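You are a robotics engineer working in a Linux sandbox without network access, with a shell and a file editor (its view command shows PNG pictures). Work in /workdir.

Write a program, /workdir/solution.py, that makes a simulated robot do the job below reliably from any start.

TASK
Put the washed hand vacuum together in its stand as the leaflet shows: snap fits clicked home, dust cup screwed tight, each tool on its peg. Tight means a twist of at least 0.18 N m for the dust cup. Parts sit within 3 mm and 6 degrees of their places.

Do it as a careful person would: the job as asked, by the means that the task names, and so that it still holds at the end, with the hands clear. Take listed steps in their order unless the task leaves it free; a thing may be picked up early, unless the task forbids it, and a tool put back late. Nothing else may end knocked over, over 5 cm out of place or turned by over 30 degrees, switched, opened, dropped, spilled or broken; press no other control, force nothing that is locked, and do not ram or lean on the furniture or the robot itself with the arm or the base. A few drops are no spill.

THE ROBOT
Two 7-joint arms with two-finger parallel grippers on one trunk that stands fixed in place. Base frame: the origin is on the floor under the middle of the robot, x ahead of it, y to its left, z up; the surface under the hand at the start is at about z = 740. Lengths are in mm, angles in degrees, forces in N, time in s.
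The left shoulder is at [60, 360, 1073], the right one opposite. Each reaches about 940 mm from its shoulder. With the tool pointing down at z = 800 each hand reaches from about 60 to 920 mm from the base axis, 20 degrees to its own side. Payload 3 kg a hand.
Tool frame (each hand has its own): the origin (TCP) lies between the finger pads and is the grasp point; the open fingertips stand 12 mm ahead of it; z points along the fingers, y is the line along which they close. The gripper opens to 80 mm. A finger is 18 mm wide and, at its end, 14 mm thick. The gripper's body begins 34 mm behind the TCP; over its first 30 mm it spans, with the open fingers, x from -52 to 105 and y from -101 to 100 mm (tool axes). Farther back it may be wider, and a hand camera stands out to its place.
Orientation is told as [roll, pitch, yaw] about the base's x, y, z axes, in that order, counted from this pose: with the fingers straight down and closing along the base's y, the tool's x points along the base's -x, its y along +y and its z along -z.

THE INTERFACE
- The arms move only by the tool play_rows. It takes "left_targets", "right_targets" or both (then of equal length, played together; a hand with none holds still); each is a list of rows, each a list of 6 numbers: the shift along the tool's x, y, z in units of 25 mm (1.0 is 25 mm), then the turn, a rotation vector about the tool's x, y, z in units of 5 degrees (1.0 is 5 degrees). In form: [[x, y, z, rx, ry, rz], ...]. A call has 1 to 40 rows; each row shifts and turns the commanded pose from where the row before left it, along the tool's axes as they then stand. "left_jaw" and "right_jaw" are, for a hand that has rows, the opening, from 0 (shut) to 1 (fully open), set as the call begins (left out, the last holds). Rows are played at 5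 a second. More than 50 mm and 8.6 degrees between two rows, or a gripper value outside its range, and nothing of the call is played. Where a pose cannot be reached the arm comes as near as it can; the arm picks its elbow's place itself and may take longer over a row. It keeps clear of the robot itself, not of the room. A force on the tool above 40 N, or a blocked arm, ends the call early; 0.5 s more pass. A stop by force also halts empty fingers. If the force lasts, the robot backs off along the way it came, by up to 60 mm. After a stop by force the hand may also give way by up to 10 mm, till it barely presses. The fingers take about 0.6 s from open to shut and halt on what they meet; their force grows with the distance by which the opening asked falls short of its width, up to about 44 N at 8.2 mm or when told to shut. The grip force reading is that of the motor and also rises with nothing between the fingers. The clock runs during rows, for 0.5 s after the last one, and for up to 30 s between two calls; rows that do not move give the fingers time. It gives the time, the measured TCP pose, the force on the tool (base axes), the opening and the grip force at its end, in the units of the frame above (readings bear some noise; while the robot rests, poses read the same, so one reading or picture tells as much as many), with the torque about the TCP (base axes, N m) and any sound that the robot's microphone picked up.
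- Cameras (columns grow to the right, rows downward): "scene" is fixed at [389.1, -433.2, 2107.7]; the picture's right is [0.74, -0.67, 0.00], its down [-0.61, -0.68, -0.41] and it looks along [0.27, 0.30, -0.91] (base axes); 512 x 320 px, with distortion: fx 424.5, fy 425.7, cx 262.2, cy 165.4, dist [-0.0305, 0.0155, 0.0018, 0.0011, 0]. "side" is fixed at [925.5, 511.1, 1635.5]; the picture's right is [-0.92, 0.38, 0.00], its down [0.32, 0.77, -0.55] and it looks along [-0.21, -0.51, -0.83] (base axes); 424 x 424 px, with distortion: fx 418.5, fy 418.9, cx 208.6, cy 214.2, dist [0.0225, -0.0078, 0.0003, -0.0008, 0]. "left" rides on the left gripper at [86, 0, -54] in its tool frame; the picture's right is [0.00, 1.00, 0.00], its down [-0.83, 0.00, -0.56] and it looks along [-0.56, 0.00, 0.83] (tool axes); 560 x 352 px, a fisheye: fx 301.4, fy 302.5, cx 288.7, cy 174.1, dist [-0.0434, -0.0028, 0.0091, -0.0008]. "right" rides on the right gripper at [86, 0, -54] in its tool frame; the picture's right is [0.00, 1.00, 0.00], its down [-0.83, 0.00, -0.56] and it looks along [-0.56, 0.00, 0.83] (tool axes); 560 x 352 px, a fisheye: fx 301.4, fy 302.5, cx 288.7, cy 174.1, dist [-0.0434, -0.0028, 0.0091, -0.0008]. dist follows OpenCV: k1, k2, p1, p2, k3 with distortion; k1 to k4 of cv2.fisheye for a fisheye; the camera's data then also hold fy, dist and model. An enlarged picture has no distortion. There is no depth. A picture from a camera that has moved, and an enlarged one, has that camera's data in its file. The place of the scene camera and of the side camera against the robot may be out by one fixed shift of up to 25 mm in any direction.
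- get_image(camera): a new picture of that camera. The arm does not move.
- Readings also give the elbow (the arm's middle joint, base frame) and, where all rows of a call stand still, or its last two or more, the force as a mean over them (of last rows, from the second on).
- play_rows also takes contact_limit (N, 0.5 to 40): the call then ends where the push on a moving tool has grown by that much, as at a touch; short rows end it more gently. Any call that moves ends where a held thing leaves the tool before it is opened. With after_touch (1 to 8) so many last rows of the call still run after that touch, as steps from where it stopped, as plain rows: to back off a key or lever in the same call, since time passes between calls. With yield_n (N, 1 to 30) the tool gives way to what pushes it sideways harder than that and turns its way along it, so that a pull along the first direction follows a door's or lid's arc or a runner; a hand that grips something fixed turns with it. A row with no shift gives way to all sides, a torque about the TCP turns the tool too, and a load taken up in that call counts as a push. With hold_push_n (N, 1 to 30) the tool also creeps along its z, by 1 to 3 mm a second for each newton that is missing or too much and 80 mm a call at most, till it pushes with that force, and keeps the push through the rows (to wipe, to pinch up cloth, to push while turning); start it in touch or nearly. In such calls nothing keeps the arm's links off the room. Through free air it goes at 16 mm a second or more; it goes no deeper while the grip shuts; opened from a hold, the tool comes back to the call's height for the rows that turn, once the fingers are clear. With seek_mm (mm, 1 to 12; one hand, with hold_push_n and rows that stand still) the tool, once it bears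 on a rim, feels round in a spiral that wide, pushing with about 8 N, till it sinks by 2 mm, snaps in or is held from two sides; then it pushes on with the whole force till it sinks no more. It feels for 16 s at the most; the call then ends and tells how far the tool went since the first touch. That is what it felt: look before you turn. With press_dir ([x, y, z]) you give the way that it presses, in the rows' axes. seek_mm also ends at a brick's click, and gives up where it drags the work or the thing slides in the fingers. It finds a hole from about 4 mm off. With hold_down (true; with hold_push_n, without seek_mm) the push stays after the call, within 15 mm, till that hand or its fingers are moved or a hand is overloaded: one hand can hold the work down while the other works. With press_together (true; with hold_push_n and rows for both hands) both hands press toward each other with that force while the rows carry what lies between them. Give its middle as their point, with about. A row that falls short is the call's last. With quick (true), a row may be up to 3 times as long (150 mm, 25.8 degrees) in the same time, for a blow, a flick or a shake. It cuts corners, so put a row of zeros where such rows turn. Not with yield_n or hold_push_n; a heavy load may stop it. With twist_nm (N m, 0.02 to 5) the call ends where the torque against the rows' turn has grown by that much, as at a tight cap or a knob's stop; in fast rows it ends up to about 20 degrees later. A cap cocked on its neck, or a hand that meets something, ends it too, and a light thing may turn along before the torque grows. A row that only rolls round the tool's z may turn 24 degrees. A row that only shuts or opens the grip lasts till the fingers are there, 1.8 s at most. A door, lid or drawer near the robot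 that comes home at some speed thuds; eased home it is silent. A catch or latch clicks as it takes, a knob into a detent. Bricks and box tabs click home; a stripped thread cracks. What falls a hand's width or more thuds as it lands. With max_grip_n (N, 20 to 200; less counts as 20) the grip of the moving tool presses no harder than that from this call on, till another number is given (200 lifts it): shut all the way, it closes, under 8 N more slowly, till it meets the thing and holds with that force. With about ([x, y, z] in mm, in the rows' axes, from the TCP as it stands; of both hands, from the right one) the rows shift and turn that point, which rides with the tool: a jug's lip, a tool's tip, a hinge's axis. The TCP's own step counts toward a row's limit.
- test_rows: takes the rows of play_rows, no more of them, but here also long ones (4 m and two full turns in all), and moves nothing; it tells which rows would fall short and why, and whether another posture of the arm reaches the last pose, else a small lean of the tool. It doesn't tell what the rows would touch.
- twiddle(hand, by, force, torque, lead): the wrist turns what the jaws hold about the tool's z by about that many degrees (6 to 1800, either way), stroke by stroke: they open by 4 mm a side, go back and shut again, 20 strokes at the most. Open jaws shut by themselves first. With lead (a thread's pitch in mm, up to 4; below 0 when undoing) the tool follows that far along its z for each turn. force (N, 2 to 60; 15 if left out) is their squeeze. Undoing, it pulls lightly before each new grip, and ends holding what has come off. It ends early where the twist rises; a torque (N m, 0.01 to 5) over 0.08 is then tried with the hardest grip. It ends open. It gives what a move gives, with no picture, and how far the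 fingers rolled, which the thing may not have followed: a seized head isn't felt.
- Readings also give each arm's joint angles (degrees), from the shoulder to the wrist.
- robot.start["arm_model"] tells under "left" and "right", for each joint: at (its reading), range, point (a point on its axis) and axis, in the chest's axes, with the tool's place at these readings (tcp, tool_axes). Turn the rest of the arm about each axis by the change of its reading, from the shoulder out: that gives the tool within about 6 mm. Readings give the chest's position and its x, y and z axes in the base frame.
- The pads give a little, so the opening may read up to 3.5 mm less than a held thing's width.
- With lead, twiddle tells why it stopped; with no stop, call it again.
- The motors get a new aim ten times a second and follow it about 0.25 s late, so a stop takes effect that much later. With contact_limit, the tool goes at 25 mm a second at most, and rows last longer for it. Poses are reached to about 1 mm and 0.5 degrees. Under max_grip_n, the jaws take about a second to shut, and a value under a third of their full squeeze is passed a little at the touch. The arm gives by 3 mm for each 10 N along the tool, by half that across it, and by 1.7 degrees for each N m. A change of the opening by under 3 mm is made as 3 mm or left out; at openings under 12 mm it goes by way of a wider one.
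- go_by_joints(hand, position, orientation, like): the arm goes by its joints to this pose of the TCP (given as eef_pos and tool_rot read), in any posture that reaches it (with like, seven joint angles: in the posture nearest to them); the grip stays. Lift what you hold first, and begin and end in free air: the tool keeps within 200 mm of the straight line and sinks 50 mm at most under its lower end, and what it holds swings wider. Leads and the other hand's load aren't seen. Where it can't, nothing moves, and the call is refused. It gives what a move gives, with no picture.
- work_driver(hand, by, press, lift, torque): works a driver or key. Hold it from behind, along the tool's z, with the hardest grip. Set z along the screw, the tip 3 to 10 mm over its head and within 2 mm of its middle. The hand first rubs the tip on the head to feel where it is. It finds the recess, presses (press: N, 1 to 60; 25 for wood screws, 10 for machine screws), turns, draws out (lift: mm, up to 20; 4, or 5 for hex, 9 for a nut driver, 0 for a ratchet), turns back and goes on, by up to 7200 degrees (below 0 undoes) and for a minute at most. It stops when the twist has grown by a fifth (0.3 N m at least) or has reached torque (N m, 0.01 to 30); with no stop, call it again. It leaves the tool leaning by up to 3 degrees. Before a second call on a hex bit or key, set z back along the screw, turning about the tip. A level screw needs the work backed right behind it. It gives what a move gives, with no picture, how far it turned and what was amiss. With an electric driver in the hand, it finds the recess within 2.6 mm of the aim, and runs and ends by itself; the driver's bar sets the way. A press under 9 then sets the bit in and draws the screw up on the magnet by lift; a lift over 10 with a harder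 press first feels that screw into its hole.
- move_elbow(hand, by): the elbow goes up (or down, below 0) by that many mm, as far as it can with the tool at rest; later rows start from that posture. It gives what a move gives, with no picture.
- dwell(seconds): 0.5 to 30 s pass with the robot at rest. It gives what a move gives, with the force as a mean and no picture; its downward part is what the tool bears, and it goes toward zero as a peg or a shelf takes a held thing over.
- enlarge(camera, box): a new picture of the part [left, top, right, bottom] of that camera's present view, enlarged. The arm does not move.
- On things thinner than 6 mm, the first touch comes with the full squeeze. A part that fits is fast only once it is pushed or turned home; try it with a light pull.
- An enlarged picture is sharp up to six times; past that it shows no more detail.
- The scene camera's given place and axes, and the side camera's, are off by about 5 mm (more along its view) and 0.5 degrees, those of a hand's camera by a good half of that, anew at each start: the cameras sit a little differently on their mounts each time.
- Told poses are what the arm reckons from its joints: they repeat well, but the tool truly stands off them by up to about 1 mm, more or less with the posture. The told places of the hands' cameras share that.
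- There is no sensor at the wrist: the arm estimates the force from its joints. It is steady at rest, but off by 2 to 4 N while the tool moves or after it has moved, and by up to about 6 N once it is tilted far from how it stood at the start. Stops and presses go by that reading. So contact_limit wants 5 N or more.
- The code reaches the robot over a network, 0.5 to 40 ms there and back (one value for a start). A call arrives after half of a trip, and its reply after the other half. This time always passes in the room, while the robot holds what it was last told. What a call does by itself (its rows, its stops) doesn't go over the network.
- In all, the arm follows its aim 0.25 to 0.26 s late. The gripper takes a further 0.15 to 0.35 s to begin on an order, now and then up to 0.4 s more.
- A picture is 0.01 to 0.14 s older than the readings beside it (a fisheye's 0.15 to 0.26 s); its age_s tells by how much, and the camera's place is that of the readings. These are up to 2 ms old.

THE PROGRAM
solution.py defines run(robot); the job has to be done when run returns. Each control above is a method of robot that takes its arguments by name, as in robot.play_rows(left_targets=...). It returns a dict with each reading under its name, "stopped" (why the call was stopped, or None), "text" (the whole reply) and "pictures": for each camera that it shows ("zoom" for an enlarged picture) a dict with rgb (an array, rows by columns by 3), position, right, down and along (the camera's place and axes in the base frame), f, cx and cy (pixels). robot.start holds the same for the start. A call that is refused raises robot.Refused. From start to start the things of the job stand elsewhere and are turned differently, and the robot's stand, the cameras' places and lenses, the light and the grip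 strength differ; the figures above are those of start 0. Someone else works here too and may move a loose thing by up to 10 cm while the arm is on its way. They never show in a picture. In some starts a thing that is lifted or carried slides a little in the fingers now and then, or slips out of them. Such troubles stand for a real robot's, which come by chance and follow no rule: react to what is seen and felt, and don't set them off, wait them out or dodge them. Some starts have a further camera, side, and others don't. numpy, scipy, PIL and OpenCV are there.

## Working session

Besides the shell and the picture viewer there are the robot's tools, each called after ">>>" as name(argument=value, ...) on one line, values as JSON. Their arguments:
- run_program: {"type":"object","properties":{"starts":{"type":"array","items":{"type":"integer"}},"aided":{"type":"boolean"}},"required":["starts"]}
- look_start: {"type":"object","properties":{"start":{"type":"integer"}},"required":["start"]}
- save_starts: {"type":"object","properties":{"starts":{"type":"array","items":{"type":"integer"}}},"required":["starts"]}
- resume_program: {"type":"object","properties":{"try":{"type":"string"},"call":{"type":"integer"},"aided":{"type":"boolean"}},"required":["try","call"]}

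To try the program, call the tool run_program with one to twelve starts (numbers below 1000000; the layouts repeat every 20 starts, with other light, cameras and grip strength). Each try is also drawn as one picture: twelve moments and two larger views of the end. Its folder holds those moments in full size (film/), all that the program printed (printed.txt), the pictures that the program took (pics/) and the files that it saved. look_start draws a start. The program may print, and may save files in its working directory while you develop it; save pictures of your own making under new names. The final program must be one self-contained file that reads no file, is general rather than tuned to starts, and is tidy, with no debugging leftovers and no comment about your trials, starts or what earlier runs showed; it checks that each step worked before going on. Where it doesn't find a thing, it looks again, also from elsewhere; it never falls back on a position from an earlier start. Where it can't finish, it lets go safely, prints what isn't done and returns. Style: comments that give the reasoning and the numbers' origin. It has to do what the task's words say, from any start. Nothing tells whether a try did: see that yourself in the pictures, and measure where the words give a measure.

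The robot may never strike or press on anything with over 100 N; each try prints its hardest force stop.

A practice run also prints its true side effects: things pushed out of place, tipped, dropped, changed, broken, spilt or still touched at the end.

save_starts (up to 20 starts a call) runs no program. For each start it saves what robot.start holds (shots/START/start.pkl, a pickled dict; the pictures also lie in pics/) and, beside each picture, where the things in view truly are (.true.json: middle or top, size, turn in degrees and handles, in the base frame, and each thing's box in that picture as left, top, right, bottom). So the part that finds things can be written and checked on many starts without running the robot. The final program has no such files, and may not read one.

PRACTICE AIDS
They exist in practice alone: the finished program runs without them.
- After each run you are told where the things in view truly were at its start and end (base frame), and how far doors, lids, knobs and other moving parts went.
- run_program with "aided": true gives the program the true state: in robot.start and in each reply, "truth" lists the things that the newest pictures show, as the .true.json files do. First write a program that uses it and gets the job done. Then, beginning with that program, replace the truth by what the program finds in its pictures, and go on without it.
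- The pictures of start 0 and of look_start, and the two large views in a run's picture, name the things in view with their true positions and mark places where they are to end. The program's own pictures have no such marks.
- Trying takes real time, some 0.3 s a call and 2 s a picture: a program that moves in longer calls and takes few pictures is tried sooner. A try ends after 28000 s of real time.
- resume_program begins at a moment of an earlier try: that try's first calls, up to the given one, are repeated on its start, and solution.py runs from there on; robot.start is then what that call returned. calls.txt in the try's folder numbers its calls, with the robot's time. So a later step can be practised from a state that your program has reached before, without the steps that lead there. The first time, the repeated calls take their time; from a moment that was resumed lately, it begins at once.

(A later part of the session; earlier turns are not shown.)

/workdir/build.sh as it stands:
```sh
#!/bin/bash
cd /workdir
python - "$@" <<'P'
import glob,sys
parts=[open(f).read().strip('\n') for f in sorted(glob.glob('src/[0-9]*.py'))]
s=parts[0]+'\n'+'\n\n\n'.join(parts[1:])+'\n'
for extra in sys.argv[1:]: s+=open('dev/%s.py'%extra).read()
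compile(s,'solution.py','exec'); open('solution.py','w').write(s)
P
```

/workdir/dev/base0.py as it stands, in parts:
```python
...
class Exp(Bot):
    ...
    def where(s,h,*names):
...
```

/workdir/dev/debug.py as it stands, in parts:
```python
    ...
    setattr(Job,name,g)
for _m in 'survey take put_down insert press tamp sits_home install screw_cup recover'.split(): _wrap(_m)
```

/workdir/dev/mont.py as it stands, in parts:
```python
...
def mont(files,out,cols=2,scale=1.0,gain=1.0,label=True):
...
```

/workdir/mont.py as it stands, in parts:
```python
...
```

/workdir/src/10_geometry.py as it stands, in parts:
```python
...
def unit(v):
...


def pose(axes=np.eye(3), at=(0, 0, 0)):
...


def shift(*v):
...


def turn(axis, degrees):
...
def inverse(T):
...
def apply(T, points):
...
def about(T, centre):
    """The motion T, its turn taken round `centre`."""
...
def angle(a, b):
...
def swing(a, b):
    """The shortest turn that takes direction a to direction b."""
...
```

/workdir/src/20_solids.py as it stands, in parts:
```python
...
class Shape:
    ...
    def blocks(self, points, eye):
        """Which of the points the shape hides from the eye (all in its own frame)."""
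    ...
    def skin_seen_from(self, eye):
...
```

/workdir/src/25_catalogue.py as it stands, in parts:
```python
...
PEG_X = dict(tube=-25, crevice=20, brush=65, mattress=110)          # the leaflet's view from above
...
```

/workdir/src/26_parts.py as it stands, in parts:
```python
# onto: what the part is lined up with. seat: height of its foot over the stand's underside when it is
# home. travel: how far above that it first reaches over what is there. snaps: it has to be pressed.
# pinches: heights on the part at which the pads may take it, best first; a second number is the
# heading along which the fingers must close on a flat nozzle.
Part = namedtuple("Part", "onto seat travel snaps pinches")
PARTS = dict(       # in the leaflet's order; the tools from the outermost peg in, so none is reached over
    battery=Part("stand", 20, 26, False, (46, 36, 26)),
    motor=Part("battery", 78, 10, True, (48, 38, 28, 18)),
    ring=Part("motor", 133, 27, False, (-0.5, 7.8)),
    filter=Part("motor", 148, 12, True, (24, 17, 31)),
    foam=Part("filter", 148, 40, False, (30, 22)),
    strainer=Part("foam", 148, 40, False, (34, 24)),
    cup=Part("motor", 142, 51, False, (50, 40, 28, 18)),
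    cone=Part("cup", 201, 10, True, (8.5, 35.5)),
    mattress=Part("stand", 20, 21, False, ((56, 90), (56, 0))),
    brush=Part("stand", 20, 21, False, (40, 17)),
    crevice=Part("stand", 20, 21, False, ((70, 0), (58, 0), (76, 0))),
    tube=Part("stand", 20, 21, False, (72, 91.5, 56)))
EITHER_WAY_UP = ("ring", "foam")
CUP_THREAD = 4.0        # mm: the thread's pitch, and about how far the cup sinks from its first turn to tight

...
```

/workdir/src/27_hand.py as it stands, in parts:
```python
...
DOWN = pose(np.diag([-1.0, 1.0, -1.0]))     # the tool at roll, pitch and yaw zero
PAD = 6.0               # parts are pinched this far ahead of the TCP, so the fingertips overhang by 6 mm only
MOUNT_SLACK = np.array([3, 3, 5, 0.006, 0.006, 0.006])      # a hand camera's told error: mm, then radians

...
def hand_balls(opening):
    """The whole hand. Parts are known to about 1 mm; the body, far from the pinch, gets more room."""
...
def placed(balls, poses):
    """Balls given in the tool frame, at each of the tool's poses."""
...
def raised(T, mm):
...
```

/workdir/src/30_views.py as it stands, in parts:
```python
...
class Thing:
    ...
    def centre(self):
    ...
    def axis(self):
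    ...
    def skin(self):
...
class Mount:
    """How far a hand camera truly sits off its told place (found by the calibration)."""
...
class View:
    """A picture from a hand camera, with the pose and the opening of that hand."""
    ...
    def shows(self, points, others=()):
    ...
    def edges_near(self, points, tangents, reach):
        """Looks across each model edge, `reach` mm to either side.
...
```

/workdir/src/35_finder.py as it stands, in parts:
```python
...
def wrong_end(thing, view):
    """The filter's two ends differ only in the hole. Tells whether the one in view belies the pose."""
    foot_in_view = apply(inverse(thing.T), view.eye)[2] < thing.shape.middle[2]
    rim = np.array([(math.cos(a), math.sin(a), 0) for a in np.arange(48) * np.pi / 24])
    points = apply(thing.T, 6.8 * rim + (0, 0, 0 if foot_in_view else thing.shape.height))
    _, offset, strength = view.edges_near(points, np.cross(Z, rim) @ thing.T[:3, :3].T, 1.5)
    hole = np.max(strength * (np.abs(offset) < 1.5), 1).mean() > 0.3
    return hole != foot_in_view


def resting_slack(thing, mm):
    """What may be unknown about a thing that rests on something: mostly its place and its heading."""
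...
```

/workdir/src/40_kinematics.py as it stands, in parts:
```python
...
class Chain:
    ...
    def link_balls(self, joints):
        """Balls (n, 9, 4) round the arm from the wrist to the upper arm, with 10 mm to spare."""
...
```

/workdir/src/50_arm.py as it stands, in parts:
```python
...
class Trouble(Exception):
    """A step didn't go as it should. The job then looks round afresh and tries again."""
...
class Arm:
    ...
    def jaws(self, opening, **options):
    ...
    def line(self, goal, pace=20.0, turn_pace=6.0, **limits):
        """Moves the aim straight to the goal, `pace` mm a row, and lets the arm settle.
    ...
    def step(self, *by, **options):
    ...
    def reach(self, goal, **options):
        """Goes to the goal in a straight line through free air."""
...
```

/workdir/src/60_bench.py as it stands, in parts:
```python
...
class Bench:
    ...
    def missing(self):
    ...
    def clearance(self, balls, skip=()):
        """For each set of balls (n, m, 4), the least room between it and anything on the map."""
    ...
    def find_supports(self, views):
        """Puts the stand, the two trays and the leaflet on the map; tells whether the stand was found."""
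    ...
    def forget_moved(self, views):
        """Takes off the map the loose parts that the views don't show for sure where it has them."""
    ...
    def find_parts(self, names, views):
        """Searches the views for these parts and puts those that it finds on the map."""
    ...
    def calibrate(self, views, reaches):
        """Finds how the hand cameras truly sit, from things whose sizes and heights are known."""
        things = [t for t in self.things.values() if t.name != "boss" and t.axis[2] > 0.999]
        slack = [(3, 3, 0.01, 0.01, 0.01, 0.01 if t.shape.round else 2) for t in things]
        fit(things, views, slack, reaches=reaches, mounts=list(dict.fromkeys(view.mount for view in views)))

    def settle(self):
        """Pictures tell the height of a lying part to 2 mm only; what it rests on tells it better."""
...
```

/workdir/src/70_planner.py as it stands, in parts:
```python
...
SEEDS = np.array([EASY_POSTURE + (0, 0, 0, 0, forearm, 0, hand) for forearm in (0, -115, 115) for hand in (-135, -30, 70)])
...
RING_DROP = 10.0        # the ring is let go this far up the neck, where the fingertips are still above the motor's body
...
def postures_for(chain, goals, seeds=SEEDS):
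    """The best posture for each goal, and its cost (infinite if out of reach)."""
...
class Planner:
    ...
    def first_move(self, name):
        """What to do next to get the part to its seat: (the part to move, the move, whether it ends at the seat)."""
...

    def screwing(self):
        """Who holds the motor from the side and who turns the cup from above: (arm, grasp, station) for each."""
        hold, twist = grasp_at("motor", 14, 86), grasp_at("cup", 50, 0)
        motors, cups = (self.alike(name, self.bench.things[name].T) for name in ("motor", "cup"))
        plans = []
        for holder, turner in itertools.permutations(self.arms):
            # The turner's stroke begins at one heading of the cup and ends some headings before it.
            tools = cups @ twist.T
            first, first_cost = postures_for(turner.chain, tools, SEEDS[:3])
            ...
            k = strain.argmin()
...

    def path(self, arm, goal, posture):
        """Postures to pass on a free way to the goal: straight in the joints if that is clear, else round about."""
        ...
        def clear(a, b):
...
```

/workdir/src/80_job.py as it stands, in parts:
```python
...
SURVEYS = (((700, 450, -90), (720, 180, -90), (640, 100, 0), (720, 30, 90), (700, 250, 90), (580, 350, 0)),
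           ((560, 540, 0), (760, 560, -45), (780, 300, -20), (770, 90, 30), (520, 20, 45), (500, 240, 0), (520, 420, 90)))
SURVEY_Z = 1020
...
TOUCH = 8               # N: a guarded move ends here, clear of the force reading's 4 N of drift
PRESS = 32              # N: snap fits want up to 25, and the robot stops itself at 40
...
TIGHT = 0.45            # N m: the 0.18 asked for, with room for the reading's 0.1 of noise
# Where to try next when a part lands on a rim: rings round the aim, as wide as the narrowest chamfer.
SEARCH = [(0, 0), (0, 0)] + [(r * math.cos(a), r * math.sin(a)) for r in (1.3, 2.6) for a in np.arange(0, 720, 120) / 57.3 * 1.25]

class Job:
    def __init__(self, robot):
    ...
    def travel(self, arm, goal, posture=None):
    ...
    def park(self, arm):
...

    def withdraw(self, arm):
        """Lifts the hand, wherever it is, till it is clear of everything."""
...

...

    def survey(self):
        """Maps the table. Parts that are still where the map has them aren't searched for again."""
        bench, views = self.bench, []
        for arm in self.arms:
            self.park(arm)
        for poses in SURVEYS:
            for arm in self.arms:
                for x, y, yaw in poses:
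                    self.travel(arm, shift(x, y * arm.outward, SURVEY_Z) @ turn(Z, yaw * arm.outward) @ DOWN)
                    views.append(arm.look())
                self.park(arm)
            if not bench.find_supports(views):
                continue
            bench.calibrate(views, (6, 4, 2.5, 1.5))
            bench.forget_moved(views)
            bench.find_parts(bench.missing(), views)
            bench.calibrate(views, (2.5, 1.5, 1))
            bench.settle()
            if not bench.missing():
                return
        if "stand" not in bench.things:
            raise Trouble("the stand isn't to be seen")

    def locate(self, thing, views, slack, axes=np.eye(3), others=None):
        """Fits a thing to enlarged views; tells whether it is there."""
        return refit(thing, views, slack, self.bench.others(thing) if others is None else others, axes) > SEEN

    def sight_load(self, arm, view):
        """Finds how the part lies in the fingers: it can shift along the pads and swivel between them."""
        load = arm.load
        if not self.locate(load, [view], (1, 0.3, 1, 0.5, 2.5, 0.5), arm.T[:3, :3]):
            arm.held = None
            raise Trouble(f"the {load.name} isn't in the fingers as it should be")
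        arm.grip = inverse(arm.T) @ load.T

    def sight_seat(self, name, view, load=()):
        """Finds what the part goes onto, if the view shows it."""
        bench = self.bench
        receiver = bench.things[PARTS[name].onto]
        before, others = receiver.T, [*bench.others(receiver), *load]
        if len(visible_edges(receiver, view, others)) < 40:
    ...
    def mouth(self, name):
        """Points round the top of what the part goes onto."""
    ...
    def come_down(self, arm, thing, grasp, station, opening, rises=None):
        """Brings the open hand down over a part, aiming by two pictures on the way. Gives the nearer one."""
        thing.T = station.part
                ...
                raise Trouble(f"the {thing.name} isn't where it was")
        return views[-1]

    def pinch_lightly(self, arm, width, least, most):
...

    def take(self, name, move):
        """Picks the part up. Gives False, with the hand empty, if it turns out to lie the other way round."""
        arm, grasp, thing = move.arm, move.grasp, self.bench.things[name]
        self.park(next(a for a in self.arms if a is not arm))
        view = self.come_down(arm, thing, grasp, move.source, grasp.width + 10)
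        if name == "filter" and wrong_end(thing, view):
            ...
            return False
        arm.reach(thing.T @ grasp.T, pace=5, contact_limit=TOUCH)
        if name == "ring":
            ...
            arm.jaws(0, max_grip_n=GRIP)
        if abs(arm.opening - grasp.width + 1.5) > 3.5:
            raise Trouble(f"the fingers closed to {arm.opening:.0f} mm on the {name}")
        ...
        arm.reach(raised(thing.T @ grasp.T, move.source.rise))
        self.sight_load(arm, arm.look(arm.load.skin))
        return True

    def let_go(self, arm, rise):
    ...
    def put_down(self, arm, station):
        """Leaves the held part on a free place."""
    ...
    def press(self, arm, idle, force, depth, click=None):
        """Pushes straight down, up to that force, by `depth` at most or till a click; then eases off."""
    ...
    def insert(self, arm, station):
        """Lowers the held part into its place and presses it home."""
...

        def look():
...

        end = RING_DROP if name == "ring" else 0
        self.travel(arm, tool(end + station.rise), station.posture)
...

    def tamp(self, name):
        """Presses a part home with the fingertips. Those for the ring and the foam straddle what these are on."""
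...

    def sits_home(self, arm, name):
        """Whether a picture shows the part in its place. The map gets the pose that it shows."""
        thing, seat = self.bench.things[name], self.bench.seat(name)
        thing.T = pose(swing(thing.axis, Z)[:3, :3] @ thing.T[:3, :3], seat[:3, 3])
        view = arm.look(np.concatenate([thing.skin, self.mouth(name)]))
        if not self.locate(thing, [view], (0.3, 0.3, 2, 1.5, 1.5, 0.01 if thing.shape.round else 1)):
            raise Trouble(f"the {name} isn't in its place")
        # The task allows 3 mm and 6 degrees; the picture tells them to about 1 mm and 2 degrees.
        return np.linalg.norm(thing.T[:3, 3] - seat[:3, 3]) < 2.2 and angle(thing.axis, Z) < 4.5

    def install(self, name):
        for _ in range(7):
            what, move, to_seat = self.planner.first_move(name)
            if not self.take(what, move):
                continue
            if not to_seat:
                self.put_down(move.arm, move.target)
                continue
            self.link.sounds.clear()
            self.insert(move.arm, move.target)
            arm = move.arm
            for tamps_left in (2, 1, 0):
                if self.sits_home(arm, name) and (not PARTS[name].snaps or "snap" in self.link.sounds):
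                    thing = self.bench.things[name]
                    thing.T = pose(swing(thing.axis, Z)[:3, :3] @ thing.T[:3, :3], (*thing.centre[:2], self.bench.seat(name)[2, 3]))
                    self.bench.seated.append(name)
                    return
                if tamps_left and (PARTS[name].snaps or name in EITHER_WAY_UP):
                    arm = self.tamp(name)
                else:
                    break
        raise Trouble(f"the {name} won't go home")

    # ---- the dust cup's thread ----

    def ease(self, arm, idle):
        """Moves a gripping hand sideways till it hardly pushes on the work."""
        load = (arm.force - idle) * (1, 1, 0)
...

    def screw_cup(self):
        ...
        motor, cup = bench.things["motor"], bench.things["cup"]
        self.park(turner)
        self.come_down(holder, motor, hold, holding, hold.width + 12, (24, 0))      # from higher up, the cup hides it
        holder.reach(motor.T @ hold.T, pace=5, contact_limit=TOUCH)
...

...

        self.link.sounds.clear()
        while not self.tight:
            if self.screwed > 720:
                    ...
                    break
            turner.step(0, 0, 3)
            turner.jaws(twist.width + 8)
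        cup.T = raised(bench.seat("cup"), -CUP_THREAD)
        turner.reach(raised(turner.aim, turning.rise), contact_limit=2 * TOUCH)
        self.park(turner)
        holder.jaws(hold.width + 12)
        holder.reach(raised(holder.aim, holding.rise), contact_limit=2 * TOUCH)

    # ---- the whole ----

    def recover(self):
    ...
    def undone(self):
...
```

```bash
cd /workdir && awk '/fit 120 /{p=1} /fit 126 /{p=0} p' runs/030_start0/log.txt | cut -c1-220; awk '/fit 49 /{p=1} /fit 53 /{p=0} p' runs/029_start9/log.txt | cut -c1-200 | grep play; cat src/40_kin*
```

```text
   fit 120 strainer share 0.86 at [777.8, 66.7, 982.2] tilt 0.2 moved [-0.5, 0.3, 0.0] 0.1 deg | truth [779.0, 66.0, 981.0] 0 err [-1.2, 0.7, 1.2]
   fit 121 foam share 0.81 at [778.3, 65.8, 905.7] tilt 0.0 moved [0.0, -0.2, 0.1] 0.0 deg | truth [778.0, 65.0, 906.0] 0 err [0.3, 0.8, -0.3]
608 play l n4 [779.6, 65.2, 998.5] [0.0, -0.7, -30.1] F [0.7, 0.7, 0.0] Tz -0.07 w 38.6 28.5 
609 play l n5 [779.5, 64.9, 972.8] [0.0, -0.7, -30.1] F [2.0, -0.6, 1.9] Tz 0.03 w 38.6 29.3 
   fit 122 strainer share 0.91 at [778.2, 65.9, 956.7] tilt 0.3 moved [-0.1, 0.1, 0.3] 0.1 deg | truth [780.0, 65.0, 955.0] 0 err [-1.8, 0.9, 1.7]
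   fit 123 foam share 0.80 at [778.3, 65.6, 905.8] tilt 0.0 moved [-0.0, -0.2, 0.1] 0.0 deg | truth [778.0, 65.0, 906.0] 0 err [0.3, 0.6, -0.2]
611 play l n4 [779.4, 64.8, 969.6] [0.0, -0.7, -30.1] F [0.9, 0.2, 2.0] Tz -0.06 w 38.6 29.0 
612 play l n32 [780.2, 64.3, 940.0] [-0.1, -1.1, -30.1] F [1.5, 0.2, 3.1] Tz -0.13 w 38.6 29.2 stopped in row 24 (left hand): the force on the tool changed by as much as was asked; the commanded pose now l
613 play l n14 [779.7, 65.2, 971.3] [-0.1, -1.1, -30.1] F [0.2, 1.6, -1.2] Tz 0.03 w 38.6 28.8 
614 play l n4 [779.6, 65.1, 972.4] [-0.1, -1.1, -30.1] F [0.4, 1.6, -1.5] Tz 0.04 w 38.6 28.8 
   fit 124 strainer share 0.90 at [778.3, 66.0, 956.1] tilt 0.3 moved [-0.0, 0.0, -0.1] 0.5 deg | truth [780.0, 65.0, 955.0] 0 err [-1.7, 1.0, 1.1]
   fit 125 foam share 0.33 at [776.8, 66.8, 905.6] tilt 0.0 moved [-1.4, 1.2, -0.2] 0.0 deg | truth [779.0, 65.0, 939.0] 0 err [-2.2, 1.8, -33.4]
!! TROUBLE in insert the foam isn't where it was
!! TROUBLE in install the foam isn't where it was
>> recover cpu 126
616 play r n4 [420.4, -420.1, 1060.0] [0.2, 0.0, -0.1] F [0.7, 0.2, 0.8] Tz -0.28 w 80.1 0.0 
617 play l n4 [779.6, 64.9, 984.5] [-0.1, -1.1, -30.1] F [1.1, -0.2, -0.9] Tz -0.17 w 38.6 29.3 
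>> put_down left cpu 126
618 go_b l n0 [738.2, 126.0, 988.9] [0.4, -1.6, -23.3] F [0.6, -1.6, 1.2] Tz 0.1 w 38.6 28.6 
619 go_b l n0 [665.0, 200.0, 980.2] [0.2, -2.6, -15.0] F [1.5, -2.4, 0.9] Tz 0.04 w 38.6 29.3 
620 go_b l n0 [664.8, 199.4, 915.2] [0.0, -2.4, -15.1] F [1.6, 0.8, 2.2] Tz 0.17 w 38.6 28.4 
621 play l n3 [664.9, 199.7, 915.2] [0.0, -2.4, -15.1] F [1.7, 0.6, 2.3] Tz 0.17 w 38.6 28.9 
207 play l n4 [678.4, -34.9, 999.4] [-0.1, -0.1, -30.0] F [-0.3, 0.7, 1.1] Tz 0.27 w 38.4 30.3 
208 play l n5 [678.2, -35.1, 973.4] [-0.1, -0.1, -30.0] F [-0.3, -0.8, 1.1] Tz 0.12 w 38.4 30.4 
210 play l n4 [677.6, -34.2, 970.4] [-0.1, -0.1, -30.0] F [-0.9, -1.6, 1.1] Tz 0.17 w 38.4 29.7 
211 play l n32 [677.8, -34.7, 928.0] [-0.1, -0.1, -30.0] F [-1.4, -0.9, 4.2] Tz 0.18 w 38.4 29.6 
212 play l n4 [677.8, -34.7, 928.0] [-0.1, -0.1, -30.0] F [-1.5, -1.0, 4.2] Tz 0.17 w 38.4 30.4 
213 play l n4 [677.7, -34.7, 927.6] [-0.1, -0.1, -30.0] F [-1.5, -0.5, 1.2] Tz 0.17 w 45.4 0.1 
214 play l n7 [678.1, -34.8, 999.6] [-0.1, -0.1, -30.0] F [-0.4, 0.6, 1.4] Tz 0.01 w 45.4 0.0 
# ======================================================================================
# Arm kinematics
# ======================================================================================

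class Chain:
    """One arm's joints, from the model in robot.start. Works on many postures at once."""

    def __init__(self, model, chest, outward):
        self.outward = outward
        self.zero = np.array(model["at"], float)
        self.low, self.high = np.array(model["range"], float).T
        self.point = apply(chest, np.array(model["point"], float))
        self.axis = unit(np.array(model["axis"], float) @ chest[:3, :3].T)
        self.tool = chest @ pose(Rotation.from_matrix(np.transpose(model["tool_axes"])).as_matrix(), model["tcp"])
        self.cross = np.array([np.cross(np.eye(3), a) for a in self.axis])

    def forward(self, joints):
        """Tool poses (n, 4, 4), and each joint's point and axis (n, 7, 3)."""
        q = np.radians(joints - self.zero)[..., None, None]
        turns = np.eye(3) + np.sin(q) * self.cross + (1 - np.cos(q)) * (self.cross @ self.cross)
        R, t = np.broadcast_to(np.eye(3), (len(joints), 3, 3)), np.zeros((len(joints), 3))
        points, axes = [], []
        for j in range(7):
            points.append(R @ self.point[j] + t)
            axes.append(R @ self.axis[j])
            R = R @ turns[:, j]
            t = points[-1] - R @ self.point[j]
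        T = np.tile(np.eye(4), (len(joints), 1, 1))
        T[:, :3, :3], T[:, :3, 3] = R @ self.tool[:3, :3], R @ self.tool[:3, 3] + t
        return T, np.stack(points, 1), np.stack(axes, 1)

    def link_balls(self, joints):
        """Balls (n, 9, 4) round the arm from the wrist to the upper arm, with 10 mm to spare."""
        T, points, axes = self.forward(joints)
        wrist, elbow = points[:, 5], points[:, 3]
        back, plate = unit(elbow - wrist), -self.outward * axes[:, 5]       # the forearm bulges to one side
        balls = [(wrist, 60), ((wrist + T[:, :3, 3] - 207 * T[:, :3, 2]) / 2, 55), (wrist + 82 * plate, 50),
                 (wrist + 82 * plate + 70 * back, 45), (wrist + 65 * plate + 145 * back, 50),
                 (wrist + 25 * plate + 220 * back, 60), (wrist + 300 * back, 70), (elbow, 75),
                 ((elbow + points[:, 1]) / 2, 80)]
        return np.stack([np.c_[centre, np.full(len(centre), radius + 10)] for centre, radius in balls], 1)

    def solve(self, goals, seeds, rounds=40, margin=4.0):
        """Damped least squares from the seeds, `margin` degrees inside the joints' ranges.

        Gives the postures, and which of them reach their goals.
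        """
        q = np.array(np.broadcast_to(seeds, (len(goals), 7)), float)
        low, high = self.low + margin, self.high - margin
        live = np.arange(len(q))
        for _ in range(rounds):
            T, points, axes = self.forward(q[live])
            # 200 mm count as much as one radian: the hand's length from the wrist.
            error = np.c_[(goals[live, :3, 3] - T[:, :3, 3]) / 200,
                          rotvec(goals[live, :3, :3] @ T[:, :3, :3].transpose(0, 2, 1))]
            size = np.linalg.norm(error, axis=1)
            go = size > 0.002
            live, error, size = live[go], error[go], size[go]
            if not len(live):
                break
            J = np.concatenate([np.cross(axes[go], T[go, None, :3, 3] - points[go]) / 200, axes[go]], 2)
            for _ in range(2):      # a joint that the step would take out of its range drops out
                damping = (0.001 + 0.05 * size ** 2)[:, None, None] * np.eye(6)
                step = np.degrees(J @ np.linalg.solve(J.transpose(0, 2, 1) @ J + damping, error[..., None]))[..., 0]
                J = J * ~(((q[live] <= low) & (step < 0)) | ((q[live] >= high) & (step > 0)))[..., None]
            step *= np.minimum(1, 25 / np.maximum(np.abs(step).max(1, keepdims=True), 1e-9))
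            q[live] = np.clip(q[live] + step, low, high)
        reached = np.ones(len(q), bool)
        reached[live] = False
        return q, reached
```

```bash
cd /workdir && cat dev/defs.py | head -30; cat > dev/fits.py <<'E'
import sys,pickle,glob,re
sys.path.insert(0,'/workdir/dev')
from defs import *
def load(path):
    name,T0,T,vs,slack,others,axes,t=pickle.load(open(path,'rb'))
    views=[]
    for png,pic,m,tool,op in vs:
        mo=Mount(); mo.T=m
        views.append(View(dict(pic,rgb=cv2.imdecode(png,1)),mo,tool,op))
    return dict(name=name,T0=T0,T=T,views=views,slack=slack,others=[Thing(*o) for o in others],axes=axes,truth=t)
E
python - <<'E'
import sys; sys.path.insert(0,'/workdir/dev')
from fits import *
rim = np.array([(math.cos(a), math.sin(a), 0) for a in np.arange(48) * np.pi / 24])
for p in sorted(glob.glob('/workdir/runs/0[23]*/fit*.pkl')):
    if pickle.load(open(p,'rb'))[0]!='filter': continue
    f=load(p); th=Thing('filter',f['T']); v=f['views'][-1]
    e=apply(inverse(th.T),v.eye); foot=e[2]<20
    c=abs(unit(e-(0,0,0 if foot else 40))[2])
    if c<0.25 or 0<e[2]<40: continue
    pts=apply(th.T,7.0*rim+(0,0,0 if foot else 40))
    _,off,st=v.edges_near(pts,np.cross(Z,rim)@th.T[:3,:3].T,1.5)
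    print(p[14:],'foot' if foot else 'top','cos %.2f'%c,'hole %.2f'%np.max(st*(np.abs(off)<1.5),1).mean(), f['truth'] and f['truth']['tilt'])
E
python -c "
import sys; sys.path.insert(0,'dev')
from mont import mont
d='runs/030_start9/'
mont([d+'fit%03d.jpg'%k for k in (99,100)]+['runs/030_start0/fit%03d.jpg'%k for k in (119,122)],'/tmp/m.png',4,0.72,1.0)
"
```

```text
import sys,pickle,time,glob; sys.path.insert(0,'dev')
from mont import mont
for f in sorted(glob.glob('src/[1-9]*.py')): exec(compile(open(f).read(),f,'exec'))
NAMES={'battery pack':'battery','motor unit':'motor','sealing ring':'ring','pleated filter':'filter','foam sleeve':'foam','mesh strainer':'strainer','dust cup':'cup','nose cone':'cone','extension tube':'tube','crevice nozzle':'crevice','dusting brush':'brush','mattress nozzle':'mattress','vacuum stand':'stand','vacuum parts tray':'tray','nozzle tray':'tray'}
def draw(view,things,others=(),gain=1.0,col=(0,255,0),im=None,r=7):
    if im is None: im=(255*(view.rgb[...,::-1]/255.)**.8).astype(np.uint8).copy()
    for t in things:
        i=visible_edges(t,view,[*things,*others])
        for u,v in view.pixels(apply(t.T,t.shape.edge_at[i])): cv2.circle(im,(int(round(u*16)),int(round(v*16))),r,col,-1,cv2.LINE_AA,4)
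    return im
def load(s):
    T,out,st=pickle.load(open(glob.glob('runs/02[34]_start%d/views.pkl'%s)[0],'rb')); M={'left':Mount(),'right':Mount()}
    return T,[View(p,M[h],pose(pr[1],pr[0]),w) for n,h,p,pr,w in out],M,st
class FakeRobot:
    def __init__(s,st): s.start=st
    class Refused(Exception): pass
025_start9/fit028.pkl top cos 0.36 hole 0.21 90
025_start9/fit029.pkl top cos 0.61 hole 0.17 90
025_start9/fit030.pkl top cos 0.61 hole 0.17 90
025_start9/fit031.pkl top cos 0.77 hole 0.08 90
025_start9/fit032.pkl top cos 0.77 hole 0.04 0
025_start9/fit034.pkl top cos 0.77 hole 0.04 0
025_start9/fit035.pkl top cos 0.89 hole 0.09 0
025_start9/fit043.pkl top cos 0.81 hole 0.05 0
025_start9/fit045.pkl top cos 0.75 hole 0.05 0
029_start9/fit028.pkl top cos 0.36 hole 0.16 90
029_start9/fit029.pkl top cos 0.62 hole 0.17 90
029_start9/fit030.pkl top cos 0.62 hole 0.17 90
029_start9/fit031.pkl top cos 0.76 hole 0.08 90
029_start9/fit032.pkl top cos 0.76 hole 0.04 0
029_start9/fit034.pkl top cos 0.76 hole 0.04 0
029_start9/fit035.pkl top cos 0.88 hole 0.08 0
029_start9/fit041.pkl top cos 0.81 hole 0.09 0
029_start9/fit043.pkl top cos 0.74 hole 0.12 0
030_start0/fit027.pkl foot cos 0.32 hole 0.79 90
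030_start0/fit028.pkl foot cos 0.54 hole 0.05 90
030_start0/fit099.pkl foot cos 0.30 hole 0.73 90
030_start0/fit100.pkl foot cos 0.58 hole 0.62 90
030_start0/fit101.pkl foot cos 0.59 hole 0.62 90
030_start0/fit102.pkl foot cos 0.74 hole 0.81 90
030_start0/fit103.pkl foot cos 0.75 hole 0.69 1
030_start0/fit104.pkl foot cos 0.75 hole 0.47 1
030_start0/fit112.pkl top cos 0.81 hole 0.12 0
030_start0/fit114.pkl top cos 0.73 hole 0.11 0
030_start9/fit029.pkl foot cos 0.44 hole 0.70 90
030_start9/fit030.pkl foot cos 0.44 hole 0.70 90
030_start9/fit031.pkl foot cos 0.57 hole 0.86 90
030_start9/fit032.pkl foot cos 0.57 hole 0.82 1
030_start9/fit034.pkl foot cos 0.57 hole 0.79 1
030_start9/fit044.pkl top cos 0.81 hole 0.15 0
030_start9/fit046.pkl top cos 0.73 hole 0.13 0
```

View /tmp/m.png

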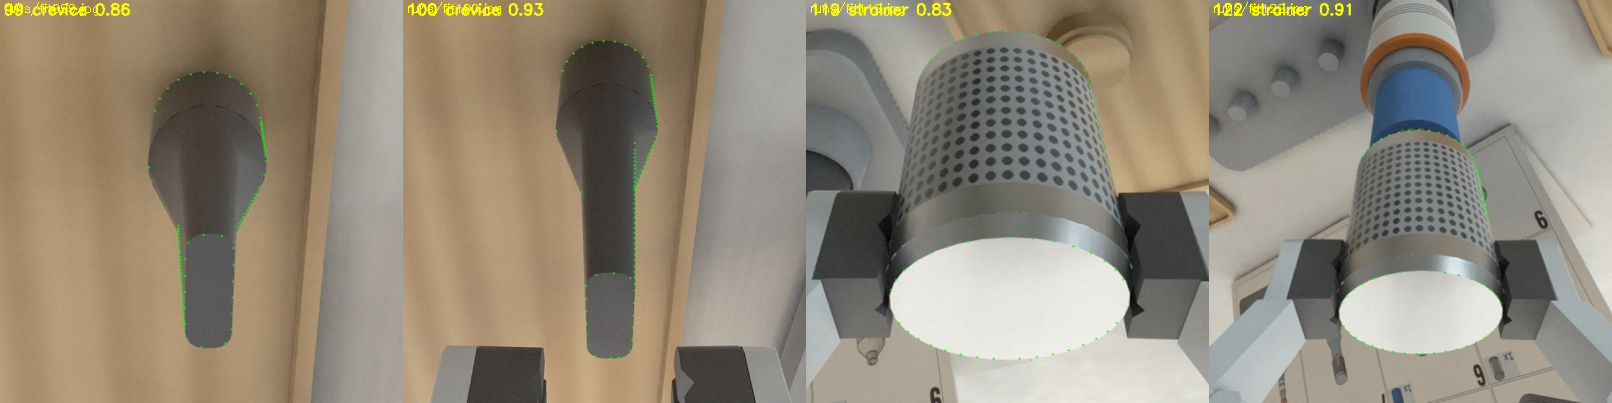

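```bash
cd /workdir && python - <<'E'
def sub(p,old,new,count=1):
    s=open(p).read(); assert old in s,(p,old); open(p,'w').write(s.replace(old,new,count))
def between(p,a,b,new):
    s=open(p).read(); i=s.index(a); j=s.index(b,i); open(p,'w').write(s[:i]+new+s[j:])

between('src/26_parts.py','# onto:','EITHER_WAY_UP','''# onto: what the part is lined up with. seat: height of its foot over the stand's underside when it is
# home. travel: how far above that it first reaches over what is there. snug: how far above that it
# meets the rim that it has to get past. snaps: it has to be pressed. pinches: heights on the part at
# which the pads may take it, best first; a second number is the heading along which the fingers must
# close on a flat nozzle.
Part = namedtuple("Part", "onto seat travel snug snaps pinches")
PARTS = dict(       # in the leaflet's order; the tools from the outermost peg in, so none is reached over
    battery=Part("stand", 20, 26, 26, False, (46, 36, 26)),
    motor=Part("battery", 78, 10, 10, True, (48, 38, 28, 18)),
    ring=Part("motor", 133, 27, 15, False, (-0.5, 7.8)),
    filter=Part("motor", 148, 12, 12, True, (24, 17, 31)),
    foam=Part("filter", 148, 40, 40, False, (30, 22)),
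    strainer=Part("foam", 148, 40, 36, False, (34, 24)),
    cup=Part("motor", 142, 51, 6, False, (50, 40, 28, 18)),
    cone=Part("cup", 201, 10, 10, True, (8.5, 35.5)),
    mattress=Part("stand", 20, 21, 21, False, ((56, 90), (56, 0))),
    brush=Part("stand", 20, 21, 21, False, (40, 17)),
    crevice=Part("stand", 20, 21, 21, False, ((70, 0), (58, 0), (76, 0))),
    tube=Part("stand", 20, 21, 21, False, (72, 91.5, 56)))
''')
sub('src/26_parts.py','EITHER_WAY_UP = ("ring", "foam")','SOFT = ("ring", "foam")     # they are pinched lightly, and they fit either way up')
import glob
for p in glob.glob('src/*.py'):
    s=open(p).read(); open(p,'w').write(s.replace('EITHER_WAY_UP','SOFT'))
sub('src/27_hand.py','MOUNT_SLACK =','CAMERA = np.array([86.0, 0, -54])\nMOUNT_SLACK =')
sub('src/35_finder.py','6.8 * rim','7 * rim')
sub('src/35_finder.py','.mean() > 0.3\n','.mean() > 0.4      # an open end gives 0.6 or more, a shut one 0.2 at most\n')

sub('src/70_planner.py','    def screwing(self):','''    def viewpoint(self, thing, end_on=False):
        """From where a hand's camera has a near, free view of a thing, or onto one of its ends: (arm, pose, posture)."""
        others, back = self.bench.others(thing), inverse(thing.T)
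        # The hand points down and stands back, so that the thing is seen 35 degrees from the vertical, past the fingers.
        tools = np.array([shift(*thing.centre[:2], z) @ turn(Z, yaw) @ DOWN
                          @ shift(0.7 * (z - CAMERA[2] - thing.centre[2]) - CAMERA[0], 0, 0)
                          for z in max(thing.skin[:, 2].max() + 50, 920) + np.array([0, 55, 110]) for yaw in range(0, 360, 20)])
        tools = tools[self.bench.clearance(placed(hand_balls(80), tools)) > 15]
        cost = []
        for eye in tools[:, :3, :3] @ CAMERA + tools[:, :3, 3]:
            points = apply(thing.T, thing.shape.skin[thing.shape.skin_seen_from(apply(back, eye))[:60]])
            hidden = np.any([np.zeros(len(points)), *(o.shape.blocks(*(apply(inverse(o.T), p) for p in (points, eye)))
                                                      for o in others)], 0).mean()
            cost.append(8 * hidden + np.linalg.norm(eye - thing.centre) / 100 - 8 * end_on * abs(unit(eye - thing.centre) @ thing.axis))
        choices = []
        for arm in self.arms if len(tools) else ():
            postures, strain = postures_for(arm.chain, tools, SEEDS[:3])
            total = np.where(self.bench.clearance(arm.chain.link_balls(postures)) > 0, strain + cost, np.inf) \\
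                + np.linalg.norm(arm.T[:3, 3] - thing.centre) / 300
            choices.append((total.min(), arm, tools[total.argmin()], postures[total.argmin()]))
        if not any(choice[0] < np.inf for choice in choices):
            raise Trouble(f"no camera can get near the {thing.name}")
        return min(choices, key=lambda choice: choice[0])[1:]

    def screwing(self):''')

J='src/80_job.py'
between(J,'# Where to try next','class Job','''# Where to aim next when a part lands on a rim: mm toward the camera, which is the less sure direction, and across.
# The steps are as wide as the narrowest chamfer.
SEARCH = 1.2 * np.array([(0, 0), (1, 0), (-1, 0), (0, 1), (0, -1), (2, 0), (-2, 0), (1.5, 1.5), (-1.5, 1.5), (1.5, -1.5), (-1.5, -1.5)])


''')
sub(J,'''    def withdraw(self, arm):''','''    def give_way_to(self, arm):
        self.park(next(other for other in self.arms if other is not arm))

    def withdraw(self, arm):''')
s=open(J).read(); open(J,'w').write(s.replace('self.park(next(a for a in self.arms if a is not arm))','self.give_way_to(arm)'))
between(J,'    def survey(self):','    def locate(','''    def survey(self):
        """Maps the table. Parts that are still where the map has them aren't searched for again."""
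        bench, views = self.bench, []
        for arm in self.arms:
            self.park(arm)
        for poses in SURVEYS:
            for arm in self.arms:
                for x, y, yaw in poses:
                    self.travel(arm, shift(x, y * arm.outward, SURVEY_Z) @ turn(Z, yaw * arm.outward) @ DOWN)
                    views.append(arm.look())
                self.park(arm)
            if not bench.find_supports(views):
                continue
            bench.calibrate(views, (6, 4, 2.5, 1.5))
            bench.forget_moved(views)
            if poses is SURVEYS[0]:
                self.check_seated()
            bench.find_parts(bench.missing(), views)
            bench.calibrate(views, (2.5, 1.5, 1))
            bench.settle()
            if not bench.missing():
                return
        if "stand" not in bench.things:
            raise Trouble("the stand isn't to be seen")

    def go_and_see(self, thing, end_on=False):
        """Brings a hand to where its camera sees the thing well, and gives that arm."""
        arm, goal, posture = self.planner.viewpoint(thing, end_on)
        self.give_way_to(arm)
        self.travel(arm, goal, posture)
        return arm

    def check_filter(self):
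        """Looks onto one end of the loose filter, to tell which of them has the hole."""
        thing = self.bench.things["filter"]
        view = self.go_and_see(thing, end_on=True).look(thing.skin)
        if not self.locate(thing, [view], resting_slack(thing, 1)):
            raise Trouble("the filter isn't where it was")
        if wrong_end(thing, view):
            thing.T = thing.T @ about(turn(X, 180), thing.shape.middle)

    def check_seated(self):
        """Looks at each tool on its peg and at the top of the vacuum; what isn't there is to be found and done again."""
        bench, top_seen = self.bench, False
        for name in bench.seated[::-1]:
            if name in PEG_X or not top_seen:
                if self.sits_home(self.go_and_see(bench.things[name]), name):
                    top_seen |= name not in PEG_X
                else:
                    print(f"The {name} isn't in its place any more.")
                    bench.seated.remove(name)
                    del bench.things[name]

''')
between(J,'    def take(self, name, move):','        arm.reach(thing.T @ grasp.T, pace=5','''    def take(self, name, move):
        arm, grasp, thing = move.arm, move.grasp, self.bench.things[name]
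        self.give_way_to(arm)
        self.come_down(arm, thing, grasp, move.source, grasp.width + 10)
''')
sub(J,'''aiming by two pictures on the way. Gives the nearer one."""''','''aiming by two pictures on the way."""''')
sub(J,'''        return views[-1]
''','')
sub(J,'if abs(arm.opening - grasp.width + 1.5) > 3.5:','if abs(arm.opening - grasp.width) > 4.5:')
sub(J,'''        self.sight_load(arm, arm.look(arm.load.skin))
        return True
''','''        self.sight_load(arm, arm.look(arm.load.skin))
''')
between(J,'        end = RING_DROP if','    def tamp(','''        def lower(rise, aside):
            """Goes down to that height over the seat, or till the part bears on something. Gives the height reached."""
            for _ in range(3):
                stopped = arm.line(tool(rise, aside), pace=1.5, contact_limit=TOUCH)
                if not stopped or "left the tool" not in stopped:
                    break
            if name in SOFT and rise > 0:       # these slide in the fingers before the arm feels a rim
                self.sight_load(arm, arm.look(arm.load.skin))
            return arm.load.T[2, 3] - self.bench.seat(name)[2, 3]

        end = RING_DROP if name == "ring" else 0
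        self.travel(arm, tool(end + station.rise), station.posture)
        # A hand that leans far has the seat under its camera's chin; it stands back for the first look.
        back = -50 * arm.T[:2, 2] * (arm.T[2, 0] > 0.5)
        arm.reach(tool(end + station.rise, back))
        look()
        arm.reach(tool(end + station.rise))
        toward = unit((apply(arm.T, CAMERA) - arm.load.centre) * (1, 1, 0))
        for aside in SEARCH @ np.array([toward, np.cross(Z, toward)])[:, :2]:
            arm.reach(tool(part.travel + 6), contact_limit=TOUCH)
            look()
            arm.reach(tool(part.travel + 3, aside), contact_limit=TOUCH)
            idle = arm.force
            gap = lower(max(part.snug - 6, end), aside)
            if gap < part.snug - 3:
                break
            arm.step(0, 0, part.travel + 5 - gap, pace=3)
        else:
            raise Trouble(f"the {name} doesn't go in")
        # From here the part is guided. If it binds, the hand gives way to it; drawn out, it would take the others along.
        for _ in range(3):
            if gap > end + 2:
                self.ease(arm, idle)
                gap = lower(end - 0.5, (arm.aim[:2, 3] - tool(0)[:2, 3]))
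        if part.snaps and "snap" not in self.link.sounds:
            self.press(arm, idle, PRESS, gap + 3, "snap")
        self.let_go(arm, station.rise)

''')
between(J,'    def sits_home(','    # ---- the dust cup','''    def sits_home(self, arm, name):
        """Whether a picture shows the part in its place. The map gets the pose that it shows."""
        thing, seat = self.bench.things[name], raised(self.bench.seat(name), -CUP_THREAD * (name == "cup" and self.tight))
        upright = swing(thing.axis, Z)[:3, :3] @ thing.T[:3, :3]
        thing.T = pose(upright, seat[:3, 3])
        view = arm.look(np.concatenate([thing.skin, self.mouth(name)]))
        seen = self.locate(thing, [view], (0.3, 0.3, 1.5, 1.5, 1.5, 0.01 if thing.shape.round else 1))
        # The task allows 3 mm and 6 degrees; the picture tells them to about 1 mm and 2 degrees.
        if seen and np.linalg.norm(thing.T[:3, 3] - seat[:3, 3]) < 2.5 and angle(thing.axis, Z) < 4.5:
            thing.T = pose(upright, (*thing.centre[:2], seat[2, 3]))
            return True
        return None if not seen else False

    def install(self, name):
        for _ in range(7):
            if name == "filter":
                self.check_filter()
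            what, move, to_seat = self.planner.first_move(name)
            self.take(what, move)
            if not to_seat:
                self.put_down(move.arm, move.target)
                continue
            self.link.sounds.clear()
            self.insert(move.arm, move.target)
            arm = move.arm
            for tamps_left in (2, 1, 0):
                home = self.sits_home(arm, name)
                if home and (not PARTS[name].snaps or "snap" in self.link.sounds):
                    self.bench.seated.append(name)
                    return
                if home is None:
                    raise Trouble(f"the {name} isn't in its place")
                if tamps_left:
                    arm = self.tamp(name)
        raise Trouble(f"the {name} won't go home")

''')
sub(J,'''            turner.step(0, 0, 3)
            turner.jaws(twist.width + 8)
''','''            turner.jaws(twist.width + 8)
            turner.aim = turner.T
''')
sub(J,'''        holder.reach(raised(holder.aim, holding.rise), contact_limit=2 * TOUCH)
''','''        holder.reach(raised(holder.aim, holding.rise), contact_limit=2 * TOUCH)
        if "pop" in self.link.sounds:       # a sideways push has unlatched the motor
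            self.tamp("cup")
''')
sub(J,'''        self.link.sounds.clear()
        while not self.tight:''','''        while not self.tight:''')
sub(J,'''        self.park(turner)
        self.come_down(holder''','''        self.link.sounds.clear()
        self.park(turner)
        self.come_down(holder''')
sub(J,'''        for arm in self.arms:
            self.park(arm)


def run''','''        self.check_seated()
        for arm in self.arms:
            self.park(arm)
        if self.undone():
            raise Trouble("something has come off again")


def run''')
sub('src/60_bench.py','things = [t for t in self.things.values() if t.name != "boss" and t.axis[2] > 0.999]','things = [t for t in self.things.values() if t.name not in ("boss", *self.seated) and t.axis[2] > 0.999]')
sub('dev/debug.py','survey take put_down','survey check_filter check_seated take put_down')
E
./build.sh debug && sed -n '/def tamp/,/def sits_home/p' src/80_job.py
```

```text
    def tamp(self, name):
        """Presses a part home with the fingertips. Those for the ring and the foam straddle what these are on."""
        thing, opening = self.bench.things[name], dict(ring=42, foam=27).get(name, 0)
        grasp = Grasp(0, shift(0, 0, thing.shape.height) @ DOWN @ shift(0, 0, -12), opening)
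        upright = raised(self.bench.seat(name), thing.centre[2] - thing.shape.middle[2] - self.bench.seat(name)[2, 3])
        choices = self.planner.stations(name, Planner.alike(name, upright), grasp, opening, 28, skip=(name, PARTS[name].onto))
        if not choices:
            raise Trouble(f"no hand can press on the {name}")
        arm, station = min(choices.items(), key=lambda item: item[1].cost)
        self.give_way_to(arm)
        arm.jaws(opening, max_grip_n=200)
        self.travel(arm, raised(station.part @ grasp.T, station.rise), station.posture)
        arm.reach(raised(station.part @ grasp.T, 8), contact_limit=TOUCH)
        idle, home = arm.force, self.bench.seat(name)[2, 3] + thing.shape.height + 12
        arm.step(0, 0, home - 1 - arm.T[2, 3], pace=1.5, contact_limit=TOUCH)
        self.press(arm, idle, PRESS + 3 if PARTS[name].snaps or self.tight else TOUCH, arm.T[2, 3] - home + 1.5, "snap")
        arm.reach(raised(arm.aim, station.rise))
        arm.jaws(40)
        return arm

    def sits_home(self, arm, name):
```

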